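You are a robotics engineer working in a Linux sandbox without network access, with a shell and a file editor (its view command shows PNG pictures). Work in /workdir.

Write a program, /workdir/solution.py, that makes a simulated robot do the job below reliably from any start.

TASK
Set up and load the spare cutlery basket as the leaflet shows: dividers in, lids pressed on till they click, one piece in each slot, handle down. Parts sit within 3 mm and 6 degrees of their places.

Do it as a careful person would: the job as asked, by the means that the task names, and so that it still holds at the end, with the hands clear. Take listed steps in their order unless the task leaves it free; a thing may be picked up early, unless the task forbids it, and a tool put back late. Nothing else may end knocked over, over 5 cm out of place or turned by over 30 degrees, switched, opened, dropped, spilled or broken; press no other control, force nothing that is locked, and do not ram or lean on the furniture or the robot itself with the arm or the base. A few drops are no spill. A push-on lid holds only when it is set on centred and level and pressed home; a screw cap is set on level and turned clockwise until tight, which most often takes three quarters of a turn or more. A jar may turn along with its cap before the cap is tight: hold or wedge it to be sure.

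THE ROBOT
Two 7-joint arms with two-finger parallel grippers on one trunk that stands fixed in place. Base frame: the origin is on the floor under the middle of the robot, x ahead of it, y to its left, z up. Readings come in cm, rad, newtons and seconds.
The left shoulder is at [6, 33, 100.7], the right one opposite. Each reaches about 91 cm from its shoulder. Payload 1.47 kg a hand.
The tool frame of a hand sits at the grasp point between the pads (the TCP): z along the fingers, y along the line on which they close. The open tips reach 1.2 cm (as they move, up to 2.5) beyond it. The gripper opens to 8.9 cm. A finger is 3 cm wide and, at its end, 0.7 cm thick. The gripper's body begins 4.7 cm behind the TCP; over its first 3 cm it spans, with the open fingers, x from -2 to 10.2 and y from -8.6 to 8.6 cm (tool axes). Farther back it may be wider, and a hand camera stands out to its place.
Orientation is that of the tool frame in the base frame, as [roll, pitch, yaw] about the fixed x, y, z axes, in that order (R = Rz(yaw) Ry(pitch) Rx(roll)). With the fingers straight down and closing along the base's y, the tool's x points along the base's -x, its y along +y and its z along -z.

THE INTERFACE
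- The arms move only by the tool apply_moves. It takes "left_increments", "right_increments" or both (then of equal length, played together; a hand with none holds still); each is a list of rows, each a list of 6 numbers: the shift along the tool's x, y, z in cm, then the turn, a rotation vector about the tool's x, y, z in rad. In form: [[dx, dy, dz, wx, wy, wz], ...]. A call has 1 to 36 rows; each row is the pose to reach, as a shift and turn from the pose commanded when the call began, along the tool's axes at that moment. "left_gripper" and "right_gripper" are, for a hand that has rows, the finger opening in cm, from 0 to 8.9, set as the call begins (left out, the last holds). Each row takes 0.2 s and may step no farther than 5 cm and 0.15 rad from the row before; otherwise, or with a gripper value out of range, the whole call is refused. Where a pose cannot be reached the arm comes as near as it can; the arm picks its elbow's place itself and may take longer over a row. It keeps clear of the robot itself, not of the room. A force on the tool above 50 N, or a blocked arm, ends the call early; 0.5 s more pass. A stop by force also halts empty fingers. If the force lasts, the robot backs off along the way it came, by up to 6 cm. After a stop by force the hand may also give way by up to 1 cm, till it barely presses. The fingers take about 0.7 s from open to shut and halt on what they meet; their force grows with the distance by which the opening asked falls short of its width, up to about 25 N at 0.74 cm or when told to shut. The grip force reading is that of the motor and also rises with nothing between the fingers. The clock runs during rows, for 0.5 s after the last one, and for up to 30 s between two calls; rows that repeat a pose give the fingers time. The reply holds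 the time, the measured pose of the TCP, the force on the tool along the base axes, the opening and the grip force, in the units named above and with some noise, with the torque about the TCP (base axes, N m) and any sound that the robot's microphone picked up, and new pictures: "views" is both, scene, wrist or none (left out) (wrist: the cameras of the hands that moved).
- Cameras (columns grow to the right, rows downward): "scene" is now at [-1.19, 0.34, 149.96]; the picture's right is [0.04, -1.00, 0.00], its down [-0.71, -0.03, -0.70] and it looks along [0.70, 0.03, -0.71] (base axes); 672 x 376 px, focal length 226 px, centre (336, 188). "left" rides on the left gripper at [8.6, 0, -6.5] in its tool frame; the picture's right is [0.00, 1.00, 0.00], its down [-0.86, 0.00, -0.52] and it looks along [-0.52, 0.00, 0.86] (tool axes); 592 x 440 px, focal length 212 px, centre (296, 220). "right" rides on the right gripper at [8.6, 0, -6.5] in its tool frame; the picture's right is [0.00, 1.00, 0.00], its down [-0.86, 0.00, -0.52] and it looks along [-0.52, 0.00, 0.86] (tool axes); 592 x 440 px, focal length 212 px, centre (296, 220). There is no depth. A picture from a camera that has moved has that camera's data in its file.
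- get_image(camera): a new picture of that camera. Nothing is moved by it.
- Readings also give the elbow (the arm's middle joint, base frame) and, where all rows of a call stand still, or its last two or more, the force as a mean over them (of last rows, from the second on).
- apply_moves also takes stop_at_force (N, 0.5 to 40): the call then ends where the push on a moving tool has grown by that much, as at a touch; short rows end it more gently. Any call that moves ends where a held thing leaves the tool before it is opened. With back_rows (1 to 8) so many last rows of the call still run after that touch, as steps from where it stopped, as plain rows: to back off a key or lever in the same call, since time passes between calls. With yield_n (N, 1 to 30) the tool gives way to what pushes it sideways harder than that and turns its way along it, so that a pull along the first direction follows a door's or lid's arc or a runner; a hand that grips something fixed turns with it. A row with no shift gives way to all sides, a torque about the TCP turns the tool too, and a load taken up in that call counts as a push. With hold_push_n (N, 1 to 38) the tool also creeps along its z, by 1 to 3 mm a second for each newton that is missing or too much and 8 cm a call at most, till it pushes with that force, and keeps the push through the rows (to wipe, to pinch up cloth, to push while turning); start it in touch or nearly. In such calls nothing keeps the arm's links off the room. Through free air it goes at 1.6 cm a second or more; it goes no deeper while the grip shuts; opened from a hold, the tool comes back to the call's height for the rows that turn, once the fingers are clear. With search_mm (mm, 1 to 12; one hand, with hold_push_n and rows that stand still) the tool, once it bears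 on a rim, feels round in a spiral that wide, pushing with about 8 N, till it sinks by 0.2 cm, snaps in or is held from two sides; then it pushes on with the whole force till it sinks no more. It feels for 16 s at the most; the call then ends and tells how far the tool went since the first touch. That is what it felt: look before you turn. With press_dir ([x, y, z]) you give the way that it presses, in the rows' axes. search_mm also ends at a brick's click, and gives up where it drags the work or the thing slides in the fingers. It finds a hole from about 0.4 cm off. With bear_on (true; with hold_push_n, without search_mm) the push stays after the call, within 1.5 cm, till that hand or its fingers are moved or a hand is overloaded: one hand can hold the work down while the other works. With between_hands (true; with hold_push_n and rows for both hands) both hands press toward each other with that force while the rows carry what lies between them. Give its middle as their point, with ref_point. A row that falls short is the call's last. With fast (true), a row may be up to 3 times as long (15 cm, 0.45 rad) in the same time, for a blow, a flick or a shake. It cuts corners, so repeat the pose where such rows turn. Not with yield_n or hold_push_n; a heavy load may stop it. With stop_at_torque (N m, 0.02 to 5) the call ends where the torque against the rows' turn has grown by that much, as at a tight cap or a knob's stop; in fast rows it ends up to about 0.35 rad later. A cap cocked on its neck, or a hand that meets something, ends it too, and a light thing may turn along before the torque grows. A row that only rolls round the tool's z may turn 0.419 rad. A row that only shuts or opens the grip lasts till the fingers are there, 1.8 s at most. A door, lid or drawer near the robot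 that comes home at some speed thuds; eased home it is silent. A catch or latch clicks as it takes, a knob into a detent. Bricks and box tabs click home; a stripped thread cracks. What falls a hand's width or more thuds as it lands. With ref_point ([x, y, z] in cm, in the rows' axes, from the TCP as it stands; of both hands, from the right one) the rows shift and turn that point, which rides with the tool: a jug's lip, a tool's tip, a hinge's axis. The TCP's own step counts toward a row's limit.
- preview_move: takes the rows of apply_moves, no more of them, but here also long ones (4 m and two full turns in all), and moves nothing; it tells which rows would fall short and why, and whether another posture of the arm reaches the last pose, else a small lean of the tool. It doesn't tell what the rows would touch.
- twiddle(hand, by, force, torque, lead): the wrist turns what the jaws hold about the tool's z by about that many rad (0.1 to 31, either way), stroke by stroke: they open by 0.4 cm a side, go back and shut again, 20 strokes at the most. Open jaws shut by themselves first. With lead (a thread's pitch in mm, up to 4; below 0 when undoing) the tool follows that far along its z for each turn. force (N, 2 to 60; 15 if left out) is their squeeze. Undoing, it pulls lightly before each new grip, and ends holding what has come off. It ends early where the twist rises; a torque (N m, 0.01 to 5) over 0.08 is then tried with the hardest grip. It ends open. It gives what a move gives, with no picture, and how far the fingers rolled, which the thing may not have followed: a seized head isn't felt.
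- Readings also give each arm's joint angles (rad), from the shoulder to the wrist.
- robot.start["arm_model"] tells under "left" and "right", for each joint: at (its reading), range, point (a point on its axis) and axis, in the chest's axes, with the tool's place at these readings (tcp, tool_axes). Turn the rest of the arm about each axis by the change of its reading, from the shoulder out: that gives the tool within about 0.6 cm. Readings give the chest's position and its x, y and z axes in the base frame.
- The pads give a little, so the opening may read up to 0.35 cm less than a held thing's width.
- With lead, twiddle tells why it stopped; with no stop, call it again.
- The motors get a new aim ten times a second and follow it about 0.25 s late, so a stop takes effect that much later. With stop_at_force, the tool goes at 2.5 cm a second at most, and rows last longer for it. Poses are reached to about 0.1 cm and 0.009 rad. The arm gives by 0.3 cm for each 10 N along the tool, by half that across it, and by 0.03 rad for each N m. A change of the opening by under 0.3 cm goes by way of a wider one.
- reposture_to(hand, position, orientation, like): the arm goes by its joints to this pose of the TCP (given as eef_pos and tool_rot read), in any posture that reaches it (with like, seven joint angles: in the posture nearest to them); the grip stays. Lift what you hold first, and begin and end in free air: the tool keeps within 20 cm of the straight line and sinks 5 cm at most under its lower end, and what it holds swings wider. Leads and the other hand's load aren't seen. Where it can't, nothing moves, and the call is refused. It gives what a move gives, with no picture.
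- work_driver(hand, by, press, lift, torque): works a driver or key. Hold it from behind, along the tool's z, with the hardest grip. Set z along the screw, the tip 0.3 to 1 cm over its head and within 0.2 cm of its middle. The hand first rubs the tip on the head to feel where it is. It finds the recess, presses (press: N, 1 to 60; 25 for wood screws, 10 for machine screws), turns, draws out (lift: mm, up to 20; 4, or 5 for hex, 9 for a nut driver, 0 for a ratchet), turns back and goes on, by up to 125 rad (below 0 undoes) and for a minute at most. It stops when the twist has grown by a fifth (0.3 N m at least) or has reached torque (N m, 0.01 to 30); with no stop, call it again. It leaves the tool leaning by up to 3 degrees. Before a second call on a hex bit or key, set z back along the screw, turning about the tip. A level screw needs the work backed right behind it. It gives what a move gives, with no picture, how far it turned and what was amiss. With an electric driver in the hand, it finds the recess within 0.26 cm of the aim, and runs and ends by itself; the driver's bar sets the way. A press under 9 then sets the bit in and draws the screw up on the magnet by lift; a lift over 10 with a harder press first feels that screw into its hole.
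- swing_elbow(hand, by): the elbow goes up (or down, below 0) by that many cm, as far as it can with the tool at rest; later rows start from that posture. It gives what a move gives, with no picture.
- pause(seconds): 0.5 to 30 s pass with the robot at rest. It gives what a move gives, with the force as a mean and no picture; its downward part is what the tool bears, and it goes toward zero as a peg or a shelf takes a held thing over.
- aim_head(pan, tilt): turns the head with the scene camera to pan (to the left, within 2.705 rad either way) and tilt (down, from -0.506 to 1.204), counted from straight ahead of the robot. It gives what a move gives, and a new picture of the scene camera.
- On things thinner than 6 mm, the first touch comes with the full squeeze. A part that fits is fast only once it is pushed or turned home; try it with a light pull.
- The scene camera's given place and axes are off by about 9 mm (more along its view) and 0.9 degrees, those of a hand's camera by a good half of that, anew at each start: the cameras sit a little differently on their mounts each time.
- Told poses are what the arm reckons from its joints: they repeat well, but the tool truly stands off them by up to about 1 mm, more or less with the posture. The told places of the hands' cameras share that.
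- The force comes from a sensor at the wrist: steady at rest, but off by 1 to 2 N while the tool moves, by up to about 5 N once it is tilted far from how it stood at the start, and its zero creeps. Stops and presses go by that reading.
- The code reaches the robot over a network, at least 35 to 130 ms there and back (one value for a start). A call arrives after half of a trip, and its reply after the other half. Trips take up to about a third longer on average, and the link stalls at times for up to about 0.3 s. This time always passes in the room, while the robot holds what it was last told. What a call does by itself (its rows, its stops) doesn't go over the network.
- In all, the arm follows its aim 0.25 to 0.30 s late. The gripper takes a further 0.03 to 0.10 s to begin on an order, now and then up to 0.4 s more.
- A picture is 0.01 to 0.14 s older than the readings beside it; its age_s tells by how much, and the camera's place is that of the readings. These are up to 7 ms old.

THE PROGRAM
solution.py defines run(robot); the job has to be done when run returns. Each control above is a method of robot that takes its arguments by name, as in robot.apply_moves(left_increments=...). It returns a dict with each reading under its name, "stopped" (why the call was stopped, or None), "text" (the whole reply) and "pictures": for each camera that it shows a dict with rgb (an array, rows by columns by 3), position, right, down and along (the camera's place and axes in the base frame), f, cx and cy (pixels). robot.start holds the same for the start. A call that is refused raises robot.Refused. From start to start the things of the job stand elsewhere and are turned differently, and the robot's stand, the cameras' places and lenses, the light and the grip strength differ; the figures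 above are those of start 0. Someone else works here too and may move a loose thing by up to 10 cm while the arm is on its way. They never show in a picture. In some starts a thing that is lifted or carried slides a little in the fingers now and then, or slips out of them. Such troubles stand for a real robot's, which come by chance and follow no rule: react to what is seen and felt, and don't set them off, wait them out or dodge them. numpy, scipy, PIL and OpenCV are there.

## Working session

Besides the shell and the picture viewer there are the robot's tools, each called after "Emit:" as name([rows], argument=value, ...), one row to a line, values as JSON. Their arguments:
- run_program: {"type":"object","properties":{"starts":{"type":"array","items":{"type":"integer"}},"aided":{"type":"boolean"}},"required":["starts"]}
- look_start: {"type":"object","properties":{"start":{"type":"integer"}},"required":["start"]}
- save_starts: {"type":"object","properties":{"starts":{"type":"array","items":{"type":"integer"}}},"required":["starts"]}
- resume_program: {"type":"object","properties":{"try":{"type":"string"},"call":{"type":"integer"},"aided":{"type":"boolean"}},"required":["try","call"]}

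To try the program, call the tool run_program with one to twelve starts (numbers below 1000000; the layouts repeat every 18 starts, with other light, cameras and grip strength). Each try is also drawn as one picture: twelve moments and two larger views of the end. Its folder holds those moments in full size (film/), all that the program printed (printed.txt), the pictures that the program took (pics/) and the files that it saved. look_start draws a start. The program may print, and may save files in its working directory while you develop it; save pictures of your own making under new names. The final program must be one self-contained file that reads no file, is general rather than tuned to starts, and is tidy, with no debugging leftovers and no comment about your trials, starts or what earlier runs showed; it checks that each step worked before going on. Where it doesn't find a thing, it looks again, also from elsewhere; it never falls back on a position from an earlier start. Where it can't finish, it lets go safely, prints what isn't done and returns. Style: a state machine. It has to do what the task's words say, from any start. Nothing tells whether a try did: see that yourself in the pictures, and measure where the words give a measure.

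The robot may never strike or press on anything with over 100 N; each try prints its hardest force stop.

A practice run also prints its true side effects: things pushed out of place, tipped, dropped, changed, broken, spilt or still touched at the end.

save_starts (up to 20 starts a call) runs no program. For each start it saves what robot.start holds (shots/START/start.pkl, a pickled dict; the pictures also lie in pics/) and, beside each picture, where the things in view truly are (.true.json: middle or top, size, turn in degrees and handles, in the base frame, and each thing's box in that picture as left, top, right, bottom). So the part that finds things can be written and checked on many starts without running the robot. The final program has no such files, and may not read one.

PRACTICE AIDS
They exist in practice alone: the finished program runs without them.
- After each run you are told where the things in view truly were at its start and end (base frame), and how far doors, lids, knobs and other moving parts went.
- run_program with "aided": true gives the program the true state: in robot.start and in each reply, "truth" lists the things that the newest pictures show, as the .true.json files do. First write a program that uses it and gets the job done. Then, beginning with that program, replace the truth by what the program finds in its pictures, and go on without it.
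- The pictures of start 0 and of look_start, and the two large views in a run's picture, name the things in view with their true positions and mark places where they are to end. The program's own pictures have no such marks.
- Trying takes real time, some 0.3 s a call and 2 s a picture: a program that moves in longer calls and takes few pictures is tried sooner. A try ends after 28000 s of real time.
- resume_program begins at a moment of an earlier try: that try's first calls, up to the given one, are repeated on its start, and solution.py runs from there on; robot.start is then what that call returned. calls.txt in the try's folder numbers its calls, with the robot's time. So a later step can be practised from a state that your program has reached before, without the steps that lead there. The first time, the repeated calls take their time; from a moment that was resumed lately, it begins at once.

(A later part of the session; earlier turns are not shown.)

```bash
cd /workdir && ls -la . src dev && cat src/a_head.py
```

```text
.:
total 48
drwxr-xr-x  9 agent agent 4096 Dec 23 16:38 .
drwxr-xr-x 22 root  root  4096 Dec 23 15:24 ..
drwxr-xr-x  2 agent agent 4096 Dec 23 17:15 dev
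drwxr-xr-x  2 agent agent 4096 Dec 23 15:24 pics
drwxr-xr-x  9 agent agent 4096 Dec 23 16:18 runs
drwxr-xr-x 20 agent agent 4096 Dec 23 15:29 shots
-rw-r--r--  1 agent agent 8086 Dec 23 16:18 solution.py
drwxr-xr-x  2 agent agent 4096 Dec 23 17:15 src
drwxr-xr-x  3 agent agent 4096 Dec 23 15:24 start0
drwxr-xr-x  2 agent agent 4096 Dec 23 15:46 tmp

dev:
total 68
drwxr-xr-x 2 agent agent 4096 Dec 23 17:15 .
drwxr-xr-x 9 agent agent 4096 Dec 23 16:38 ..
-rw-r--r-- 1 agent agent 3107 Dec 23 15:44 ba.py
-rw-r--r-- 1 agent agent 4783 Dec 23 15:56 base0.py
-rw-r--r-- 1 agent agent 5031 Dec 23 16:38 edge0.py
-rw-r--r-- 1 agent agent 4455 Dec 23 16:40 edge1.py
-rw-r--r-- 1 agent agent 2595 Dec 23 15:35 kin.py
-rw-r--r-- 1 agent agent 1334 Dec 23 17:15 lib.py
-rw-r--r-- 1 agent agent 1452 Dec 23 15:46 meas.py
-rw-r--r-- 1 agent agent 1077 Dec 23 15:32 mont.py
-rw-r--r-- 1 agent agent  951 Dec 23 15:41 pm.py
-rw-r--r-- 1 agent agent  359 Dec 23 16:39 t1.py
-rw-r--r-- 1 agent agent  662 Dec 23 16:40 t2.py
-rw-r--r-- 1 agent agent  961 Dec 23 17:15 t3.py

src:
total 36
drwxr-xr-x 2 agent agent  4096 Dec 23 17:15 .
drwxr-xr-x 9 agent agent  4096 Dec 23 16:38 ..
-rw-r--r-- 1 agent agent  3315 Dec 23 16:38 a_head.py
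-rw-r--r-- 1 agent agent  6653 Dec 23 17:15 b_model.py
-rw-r--r-- 1 agent agent 12958 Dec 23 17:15 c_vision.py
"""Set up and load the spare cutlery basket: dividers, lids, then the cutlery bay by bay.

Lengths are in cm.  A pose is a 4 x 4 matrix, in the base frame unless its name says otherwise.
"""
from collections import namedtuple
from enum import Enum, auto

import cv2
import numpy as np
from scipy.optimize import least_squares
from scipy.spatial.transform import Rotation


# ---------------------------------------------------------------- poses and boxes

Box = namedtuple("Box", "pose half")


def pose_of(place, axes):
    pose = np.eye(4)
    pose[:3, :3], pose[:3, 3] = axes, place
    return pose


def shift(x=0.0, y=0.0, z=0.0):
    return pose_of((x, y, z), np.eye(3))


def turn(axis, degrees):
    return pose_of((0, 0, 0), Rotation.from_euler(axis, degrees, degrees=True).as_matrix())


def nudge(step):
    """The pose for a shift and a rotation vector (six numbers)."""
    return pose_of(step[:3], Rotation.from_rotvec(step[3:]).as_matrix())


def inverse(pose):
    return pose_of(-pose[:3, 3] @ pose[:3, :3], pose[:3, :3].T)


def step_between(first, second):
    """Shift and rotation vector from one pose to another, along the axes of the first."""
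    change = inverse(first) @ second
    return np.r_[change[:3, 3], Rotation.from_matrix(change[:3, :3]).as_rotvec()]


def apart(first, second):
    """Distance and angle (degrees) between two poses."""
    step = step_between(first, second)
    return np.linalg.norm(step[:3]), np.degrees(np.linalg.norm(step[3:]))


def placed(pose, points):
    return np.asarray(points, float) @ pose[:3, :3].T + pose[:3, 3]


def raised(pose, height):
    return shift(z=height) @ pose


def heading(pose):
    return np.degrees(np.arctan2(pose[1, 0], pose[0, 0]))


def unit(vectors):
    return vectors / (np.linalg.norm(vectors, axis=-1, keepdims=True) + 1e-9)


def box(xs, ys, zs):
    spans = np.array([xs, ys, zs], float)
    return Box(shift(*spans.mean(1)), np.abs(spans[:, 1] - spans[:, 0]) / 2)


def boxes_at(pose, boxes, margin=0.0):
    return [Box(pose @ one.pose, one.half + margin) for one in boxes]


def hidden(eye, points, boxes):
    """Which points have a box between them and the eye."""
    covered = np.zeros(len(points), bool)
    for one in boxes:
        start = placed(inverse(one.pose), eye)
        ray = (points - eye) @ one.pose[:3, :3] + 1e-9
        ends = np.array([(-one.half - start) / ray, (one.half - start) / ray])
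        enter, leave = ends.min(0).max(1), ends.max(0).min(1)
        covered |= (enter < leave) & (enter < 0.99) & (leave > 0)
    return covered


def clearance(points, boxes):
    """The least distance from any point to any box, negative inside."""
    least = 99.0
    for one in boxes:
        out = np.abs(placed(inverse(one.pose), points)) - one.half
        gaps = np.linalg.norm(np.maximum(out, 0), axis=1) + np.minimum(out.max(1), 0)
        least = min(least, gaps.min())
    return least


def skin(boxes, spacing=0.8):
    """Points spread over the faces of some boxes."""
    points = []
    for one in boxes:
        ticks = [np.linspace(-half, half, int(2 * half / spacing) + 2) for half in one.half]
        grid = np.stack(np.meshgrid(*ticks), -1).reshape(-1, 3)
        points.append(placed(one.pose, grid[np.isclose(np.abs(grid), one.half).any(1)]))
    return np.vstack(points)
```

```bash
cd /workdir && cat src/b_model.py && cat src/c_vision.py
```

```text
# ---------------------------------------------------------------- the parts and the hand

# Points on the edges of a part, each with the edge's direction, the way out of the part and the
# depth of the side wall below it.
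Edges = namedtuple("Edges", "points along out wall")
# edges(eye) gives the Edges to look for, in the part's frame; tint names the part's colour.
Shape = namedtuple("Shape", "edges boxes tint")


def joined(parts):
    return Edges(*(np.concatenate(column) for column in zip(*parts)))


def edge(start, end, out, count, wall=0.0):
    start, end = np.array(start, float), np.array(end, float)
    points = start + (np.arange(count)[:, None] + 0.5) / count * (end - start)
    return Edges(points, np.tile(unit(end - start), (count, 1)),
                 np.tile(np.array(out, float), (count, 1)), np.full(count, wall))


def rectangle(x, half_x, half_y, z, counts, wall, hole=False):
    """The edges of a level face or hole, short of its corners."""
    way, long_x, long_y = -1 if hole else 1, half_x - 0.12, half_y - 0.12
    sides = []
    for side in (1, -1):
        at_x, at_y = x + side * half_x, side * half_y
        sides.append(edge((x - long_x, at_y, z), (x + long_x, at_y, z), (0, way * side, 0), counts[0], wall))
        sides.append(edge((at_x, -long_y, z), (at_x, long_y, z), (way * side, 0, 0), counts[1], wall))
    return joined(sides)


def outline(solid, rounding, eye):
    """The silhouette of a box with rounded edges, as seen from the eye."""
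    core, sides = solid.half - rounding, []
    for axis in range(3):
        across = [other for other in range(3) if other != axis]
        for signs in ((1, 1), (1, -1), (-1, 1), (-1, -1)):
            corner = np.zeros(3)
            corner[across] = signs
            middle, along = solid.pose[:3, 3] + corner * core, np.eye(3)[axis]
            out = unit(np.cross(along, middle - eye))
            out = out if out @ corner > 0 else -out
            if (out * corner)[across].min() >= 0:
                middle, half = middle + rounding * out, along * (core[axis] - 0.08)
                sides.append(edge(middle - half, middle + half, out, 24 if core[axis] > 2 else 9))
    return joined(sides)


# The basket's frame lies under its middle, with x away from the robot and y toward its handle.
MAT_Z = 74.8
FLOOR, RIM = 0.4, 7.9
BAYS_Y = (9.0, 3.0, -3.0, -9.0)
GROOVES_Y = (6.0, 0.0, -6.0)
BASKET_BODY = [box((-6.55, 6.55), (-12.47, 12.47), (0, RIM)), box((-3.1, 3.1), (12.47, 14.9), (6.0, 7.4))]
TABS = [box((side * 5.75, side * 6.25), (y - 0.6, y + 0.6), (RIM, RIM + 0.7)) for side in (1, -1) for y in BAYS_Y]
RIM_EDGES = joined([one for side in (1, -1) for one in (
    edge((side * 6.55, -12.2, RIM), (side * 6.55, 12.2, RIM), (side, 0, 0), 60, 0.5),
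    edge((side * 5.17, -11.7, RIM), (side * 5.17, 11.7, RIM), (-side, 0, 0), 50, 7.0),
    edge((-4.9, side * 12.47, RIM - 0.23), (4.9, side * 12.47, RIM - 0.23), (0, side, 0), 30, 0.8),
    edge((-4.9, side * 11.97, RIM - 0.23), (4.9, side * 11.97, RIM - 0.23), (0, -side, 0), 20, 7.0))])

# A divider's and a lid's frame lies under the part's middle, with x along it.
DIVIDER_BODY = box((-5.1, 5.1), (-0.2, 0.2), (0, 7.3))
DIVIDER_EDGES = rectangle(0, 5.1, 0.2, 7.3, (24, 8), 7.3)
DIVIDER = Shape(lambda eye: DIVIDER_EDGES, [DIVIDER_BODY], "grey")

PLATE, BLOCK, BLOCK_X, BLOCK_WIDTH = 0.8, 2.2, 5.97, 2.8
SLOTS_X = (3.25, 0.0, -3.25)
LID_PLATE = box((-5.25, 5.25), (-2.85, 2.85), (0, PLATE))
LID_BLOCKS = [box((side * 5.25, side * 6.7), (-1.4, 1.4), (0, BLOCK)) for side in (1, -1)]
SLOT_EDGES = joined([rectangle(x, 0.575, 0.825, PLATE, (4, 6), PLATE, hole=True) for x in SLOTS_X])
LID_EDGES = joined([SLOT_EDGES, rectangle(0, 5.25, 2.85, PLATE, (22, 16), PLATE)]
                   + [rectangle(side * BLOCK_X, 0.725, 1.4, BLOCK, (3, 5), BLOCK) for side in (1, -1)])
LID = Shape(lambda eye: LID_EDGES, [LID_PLATE] + LID_BLOCKS, "grey")

# A piece's frame lies at the end of its handle, with x toward the head and z out of the hollow side.
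HANDLE_WIDTH, HANDLE_THICKNESS = 1.35, 0.9


class Piece(namedtuple("Piece", "name tint length handle head_width head_at bulge")):
    """A kind of cutlery; its head is widest at head_at and bulges below the handle by bulge."""

    @property
    def boxes(self):
        thick, half = HANDLE_THICKNESS / 2, self.head_width / 2
        tip = 0.65 * half if self.bulge else half
        return [box((0, self.handle), (-HANDLE_WIDTH / 2, HANDLE_WIDTH / 2), (-thick, thick)),
                box((self.handle, self.length - 1.0), (-half, half), (-thick - self.bulge, thick)),
                box((self.length - 1.0, self.length), (-tip, tip), (-thick, thick))]

    def edges(self, eye):
        return outline(self.boxes[0], 0.15, eye)


# One kind for each bay, from the basket's handle on, in the leaflet's order.
PIECES = (Piece("dinner fork", "blue", 19.6, 10.5, 2.5, 17.6, 0.0),
          Piece("soup spoon", "red", 19.0, 10.5, 3.6, 16.2, 0.3),
          Piece("cake fork", "yellow", 15.2, 9.6, 1.9, 13.8, 0.0),
          Piece("coffee spoon", "green", 14.8, 9.6, 2.5, 12.7, 0.1))


def divider_place(groove):
    return shift(0, GROOVES_Y[groove], FLOOR)


def lid_place(bay):
    return shift(0, BAYS_Y[bay], RIM)


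def piece_place(bay, slot):
    return shift(SLOTS_X[slot], BAYS_Y[bay], FLOOR) @ turn("y", -90)


def finger_tip(opening):
    """How far the fingers end beyond the TCP; they swing on links."""
    return np.sqrt(5.5 ** 2 - (opening / 2 - 0.9) ** 2) - 3.0


def hand_boxes(opening):
    """Fingers, links, body and camera, in the tool frame."""
    tip, gap = finger_tip(opening), opening / 2
    knuckle_y, knuckle_z = 5.1 + 1.05 * gap - 0.06 * gap ** 2, -4.0 - 0.3 * gap - 0.075 * gap ** 2
    boxes = [box((-2.3, 2.7), (-5.1, 5.1), (-17, -4.8)), box((-5.5, -2.3), (-1.8, 1.8), (-12.3, -8)),
             box((7.2, 10.6), (-2.2, 2.2), (-10, -6.6)), box((2.7, 7.2), (-0.8, 0.8), (-12.5, -9))]
    for side in (1, -1):
        boxes += [box((-1.5, 1.5), (side * gap, side * (gap + 0.7)), (tip - 1.2, tip)),
                  box((-1.5, 1.5), (side * gap, side * (gap + 1.4)), (tip - 4.9, tip - 1.2)),
                  box((-1.3, 1.3), (side * gap, side * (gap + 2.9)), (tip - 7.2, tip - 4.9)),
                  box((-0.7, 0.7), (side * (gap + 2), side * knuckle_y), (knuckle_z - 2, knuckle_z + 0.65))]
    return boxes


def hand_over(x, z, lean, depth=2.45):
    """A tool pose whose axis runs down through (x, 0, z), depth beyond the TCP.

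    The fingers close along y and point toward +x by lean degrees; the camera is on the +x side.
    """
    return shift(x, 0, z) @ turn("y", -lean) @ turn("x", 180) @ shift(z=-depth)


# ---------------------------------------------------------------- seeing

# For each coloured part: the middle and half width of its hues (degrees), and its least saturation.
HUES = {"blue": (224, 24, 0.47), "red": (-4, 17, 0.40), "yellow": (54, 14, 0.55),
        "green": (122, 42, 0.28), "orange": (27, 12, 0.62)}

Fit = namedtuple("Fit", "pose share")


class View:
    """A picture of a hand camera, with the camera's and the tool's pose."""

    def __init__(self, picture, tool, opening, correction):
        axes = np.array([picture["right"], picture["down"], picture["along"]], float).T
        self.told = pose_of(picture["position"], Rotation.from_matrix(axes).as_matrix())
        self.camera, self.tool = self.told @ correction, tool
        self.focal, self.centre = picture["f"], np.array([picture["cx"], picture["cy"]]) - 0.5
        self.rgb = np.asarray(picture["rgb"], np.float32)
        self.sharp = cv2.GaussianBlur(cv2.cvtColor(self.rgb, cv2.COLOR_RGB2YCrCb), (0, 0), 0.7)
        self.hand = boxes_at(tool, [one for one in hand_boxes(opening) if one.pose[0, 3] < 2], 0.15)
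        self.tints = {}

    def project(self, points, camera=None):
        local = placed(inverse(self.camera if camera is None else camera), points)
        return local[..., :2] / np.maximum(local[..., 2:], 0.01) * self.focal + self.centre

    def on_level(self, pixels, z):
        """Where the rays through some pixels meet the level z."""
        rays = np.c_[(pixels - self.centre) / self.focal, np.ones(len(pixels))] @ self.camera[:3, :3].T
        return self.camera[:3, 3] + rays * (z - self.camera[2, 3]) / np.minimum(rays[:, 2:], -1e-3)

    def shows(self, points, boxes=(), camera=None):
        """Which points are in the picture, with neither the hand nor these boxes before them."""
        camera = self.camera if camera is None else camera
        pixels = self.project(points, camera)
        inside = (pixels > 3).all(1) & (pixels < np.array(self.rgb.shape[1::-1]) - 4).all(1)
        return inside & ~hidden(camera[:3, 3], points, self.hand + list(boxes))

    def tint(self, name):
        """How much each pixel has of a part's colour, from about 0 to about 100."""
        if name not in self.tints:
            red, green, blue = cv2.split(cv2.GaussianBlur(self.rgb, (0, 0), 0.6))
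            if name == "grey":
                self.tints[name] = blue - 0.5 * red
            else:
                middle, width, least = HUES[name]
                hue = np.degrees(np.arctan2(3 ** 0.5 * (green - blue), 2 * red - green - blue))
                top, low = np.max([red, green, blue], 0), np.min([red, green, blue], 0)
                near = (width - np.abs((hue - middle + 180) % 360 - 180)) / 6 + 0.5
                strong = ((top - low) / (top + 10) - least) / 0.16 + 0.5
                self.tints[name] = (100 * np.clip(near, 0, 1) * np.clip(strong, 0, 1)).astype(np.float32)
        return self.tints[name]


def sample(image, pixels):
    pixels = pixels.astype(np.float32)
    return cv2.remap(image, pixels[..., 0], pixels[..., 1], cv2.INTER_CUBIC, borderMode=cv2.BORDER_REPLICATE)


def drops_across(image, pixels, normals, reach):
    """Offsets along each normal, in quarter pixels, and by how much the image falls there."""
    offsets = np.arange(-reach - 0.5, reach + 0.51, 0.25)
    line = pixels[:, None] + offsets[:, None] * normals[:, None]
    sideways = (normals[:, ::-1] * (0.7, -0.7))[:, None]
    profile = (sample(image, line - sideways) + sample(image, line) + sample(image, line + sideways)) / 3
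    return offsets[2:-2], profile[:, :-4] - profile[:, 4:]


def lock_on(image, pixels, normals, reach):
    """Offsets along the normals for the shift, turn and scale that best lay the edges on the image."""
    offsets, drops = drops_across(image, pixels, normals, 2 * reach)
    drops = np.clip(cv2.GaussianBlur(drops, (0, 0), sigmaX=3, sigmaY=0.01), -4, 12)
    arms = pixels - pixels.mean(0)
    arms /= np.sqrt((arms ** 2).sum(1).mean())
    effects = np.c_[normals, (arms[:, ::-1] * (1, -1) * normals).sum(1), (arms * normals).sum(1)]
    best, size = np.zeros(4), reach
    for count in (2 * int(reach / 1.5) + 1, 7):
        wide, narrow = np.linspace(-size, size, count), np.linspace(-size, size, 7) * (0.4 if size > 2 else 1)
        tries = best + np.stack(np.meshgrid(wide, wide, narrow, narrow), -1).reshape(-1, 4)
        columns = np.clip(np.rint((tries @ effects.T - offsets[0]) * 4).astype(int), 0, len(offsets) - 1)
        scores = drops[np.arange(len(pixels)), columns].mean(1) - 0.02 * np.linalg.norm(tries, axis=1)
        best, size = tries[scores.argmax()], 1.5
    return effects @ best


def match_edges(view, camera, pose, shape, screens, reach):
    """Look for a shape's edges in a picture: widely by its colour, or closely by sharp contrast.

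    Gives the points found (part's frame), their pixels and normals, and how many were looked for.
    """
    edges = shape.edges(placed(inverse(pose), camera[:3, 3]))

    def seen(points):
        return view.project(placed(pose, points), camera)

    pixels = seen(edges.points)
    normals = unit(seen(edges.points + 0.01 * edges.along) - pixels)[:, ::-1] * (1, -1)
    normals *= np.sign(((seen(edges.points + 0.01 * edges.out) - pixels) * normals).sum(1))[:, None]
    beside = placed(pose, edges.points + 0.08 * edges.out + (0, 0, 0.03))
    own = boxes_at(pose, shape.boxes) if shape.tint == "grey" else []
    usable = view.shows(beside, list(screens) + own, camera)
    wall = ((seen(edges.points - edges.wall[:, None] * (0, 0, 1)) - pixels) * normals).sum(1)
    if reach < 2:
        usable &= (wall < 0.4) | (wall > 2.5)
    points, pixels, normals = edges.points[usable], pixels[usable], normals[usable]
    if len(points) < 12:
        return points[:0], pixels[:0], normals[:0], len(edges.points)
    if reach < 2:
        offsets, drops = drops_across(view.sharp, pixels, normals, reach)
        strength, least = np.linalg.norm(drops, axis=2), 4.0
    else:
        pixels = pixels + normals * lock_on(view.tint(shape.tint), pixels, normals, reach)[:, None]
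        offsets, strength = drops_across(view.tint(shape.tint), pixels, normals, 2.0)
        least = 3.0
    peak = strength[:, 1:-1].argmax(1) + 1
    before, top, after = (strength[np.arange(len(peak)), peak + step] for step in (-1, 0, 1))
    found = (top >= before) & (top >= after) & (top > least)
    offset = offsets[peak] + 0.125 * (before - after) / np.minimum(before - 2 * top + after, -1e-6)
    return points[found], (pixels + normals * offset[:, None])[found], normals[found], len(points)


def fit_edges(views, arrange, shape, spread, screens, reach):
    """Find the numbers for which a shape's edges lie on those in the pictures.

    arrange(view, numbers) gives the camera's and the part's pose; spread is how far each number may
    lie from zero.  Gives the numbers and, for each view, the share of the edge points that agree.
    """
    spread = np.array(spread, float)
    scaled = np.zeros(len(spread))
    for radius in (reach, 3.0, 1.6, 1.3):
        matches = [match_edges(view, *arrange(view, scaled * spread), shape, screens, radius) for view in views]
        weight = 0.09 * np.sqrt(sum(len(match[0]) for match in matches) / len(views) + 1)

        def misses(values):
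            gaps = []
            for view, (points, pixels, normals, _) in zip(views, matches):
                camera, pose = arrange(view, values * spread)
                gaps.append(((view.project(placed(pose, points), camera) - pixels) * normals).sum(1))
            return gaps

        def softened(values):
            gaps = np.concatenate(misses(values))
            return np.r_[gaps / (1 + (gaps / 0.4) ** 2) ** 0.25, weight * values]

        scaled = least_squares(softened, scaled, max_nfev=25).x
    shares = [(np.abs(gaps) < 0.9).sum() / match[3] for gaps, match in zip(misses(scaled), matches)]
    return scaled * spread, shares


def refine(view, pose, shape, spread, screens=(), reach=8.0, pivot=np.eye(4)):
    """Fit a part's pose in one picture; spread is in cm and degrees, along the part's axes."""
    def arrange(view, step):
        return view.camera, pose @ pivot @ nudge(step) @ inverse(pivot)

    step, shares = fit_edges([view], arrange, shape, np.r_[spread[:3], np.radians(spread[3:])], screens, reach)
    return Fit(arrange(view, step)[1], shares[0])


def scan(view, centre, size, z, pattern, headings, cell=0.25):
    """Where a grey pattern lies on the level z, as (likeness, pose on the mat), best first.

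    pattern(x, y) is 1 on the part's pale faces, -1 on what is darker beside them, 0 elsewhere.
    """
    xs, ys = (middle + np.arange(-half, half, cell) for middle, half in zip(centre, size))
    points = np.stack([*np.meshgrid(xs, ys, indexing="ij"), np.full((len(xs), len(ys)), z)], -1)
    coarse = points[::3, ::3]
    open_to_view = view.shows(coarse.reshape(-1, 3)).reshape(coarse.shape[:2]).astype(np.float32)
    mask = cv2.resize(open_to_view, points.shape[1::-1], interpolation=cv2.INTER_NEAREST)
    image = sample(view.tint("grey"), view.project(points)) * mask
    across, along = np.meshgrid(*[np.arange(-15, 15.01, cell)] * 2)
    best, best_heading = np.full(image.shape, -1.0), np.zeros(image.shape)

    def summed(picture, kernel):
        return cv2.filter2D(picture, -1, kernel, borderType=cv2.BORDER_CONSTANT)

    for degrees in headings:
        cos, sin = np.cos(np.radians(degrees)), np.sin(np.radians(degrees))
        signs = pattern(cos * along + sin * across, cos * across - sin * along)
        border = int(min(np.argwhere(signs).min(), len(signs) - 1 - np.argwhere(signs).max()))
        signs = signs[border:len(signs) - border, border:len(signs) - border]
        means, spreads, cover = [], 0.0, 1.0
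        for kernel in ((signs > 0), (signs < 0)):
            kernel = (kernel / kernel.sum()).astype(np.float32)
            seen = np.maximum(summed(mask, kernel), 1e-3)
            means.append(summed(image, kernel) / seen)
            spreads = spreads + np.maximum(summed(image ** 2, kernel) / seen - means[-1] ** 2, 0)
            cover = np.minimum(cover, seen)
        contrast = means[0] - means[1]
        likeness = np.where(cover > 0.6, contrast / np.sqrt(contrast ** 2 + 2 * spreads + 100), -1)
        best_heading[likeness > best] = degrees
        best = np.maximum(best, likeness)
    peaks = np.argwhere((best > 0.4) & (best == cv2.dilate(best, np.ones((int(3 / cell) + 1,) * 2))))
    found = [(best[i, j], shift(xs[i], ys[j], MAT_Z) @ turn("z", best_heading[i, j])) for i, j in peaks]
    return sorted(found, key=lambda one: -one[0])


def within(x, y, half_x, half_y):
    return (np.abs(x) <= half_x) & (np.abs(y) <= half_y)


def basket_pattern(x, y):
    rim = within(x, y, 6.4, 12.3) & ~within(x, y, 5.3, 11.8)
    return 1.0 * rim - (within(x, y, 7.9, 13.6) & ~within(x, y, 6.8, 12.7))


def lid_pattern(x, y):
    slots = np.min([np.abs(x - slot) for slot in SLOTS_X], 0)
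    plate = within(x, y, 5.1, 2.65) & ~within(slots, y, 0.7, 0.95)
    beside = within(x, y, 5.0, 4.0) & (np.abs(y) > 3.4)
    return 1.0 * plate - (beside | within(slots, y, 0.45, 0.7))


def divider_pattern(x, y):
    return 1.0 * within(x, y, 5.0, 0.14) - (within(x, y, 6.2, 0.75) & ~within(x, y, 5.3, 0.35))


def find_handles(view, piece, z):
    """Poses of the pieces of one kind that lie at the level z, by the colour of their handles."""
    count, labels = cv2.connectedComponents((view.tint(piece.tint) > 45).astype(np.uint8))
    poses = []
    for label in np.flatnonzero(np.bincount(labels.ravel(), minlength=count) > 60)[1:]:
        points = view.on_level(np.argwhere(labels == label)[:, ::-1].astype(float), z)[:, :2]
        along, across = np.linalg.eigh(np.cov(points.T))[1].T[::-1]
        (start, end), (left, right) = (np.percentile(points @ axis, (0.5, 99.5)) for axis in (along, across))
        if 0.8 < (end - start) / piece.handle < 1.2 and 0.7 < right - left < 2.6:
            middle = along * (start + end) / 2 + across * (left + right) / 2
            centred = shift(*middle, z) @ turn("z", np.degrees(np.arctan2(along[1], along[0])))
            both = [centred @ turn("z", way) @ shift(-piece.handle / 2) for way in (0, 180)]
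            poses.append(max(both, key=lambda pose: head_likeness(view, piece, pose)))
    return poses


def head_likeness(view, piece, pose):
    """How much greyer the place of the head is than the table just beside it."""
    def greyness(across):
        points = [(x, side * across, 0) for x in np.linspace(piece.handle + 0.4, piece.head_at, 16) for side in (1, -1)]
        points = placed(pose, points)
        red, _, blue = sample(view.rgb, view.project(points)[None])[0].T
        return np.where(view.shows(points), (blue - red) / (blue + red + 20), np.nan)

    gain = greyness(0.12) - greyness(piece.head_width / 2 + 0.5)
    return np.nanmedian(gain) if np.isfinite(gain).sum() > 8 else 0.06
```

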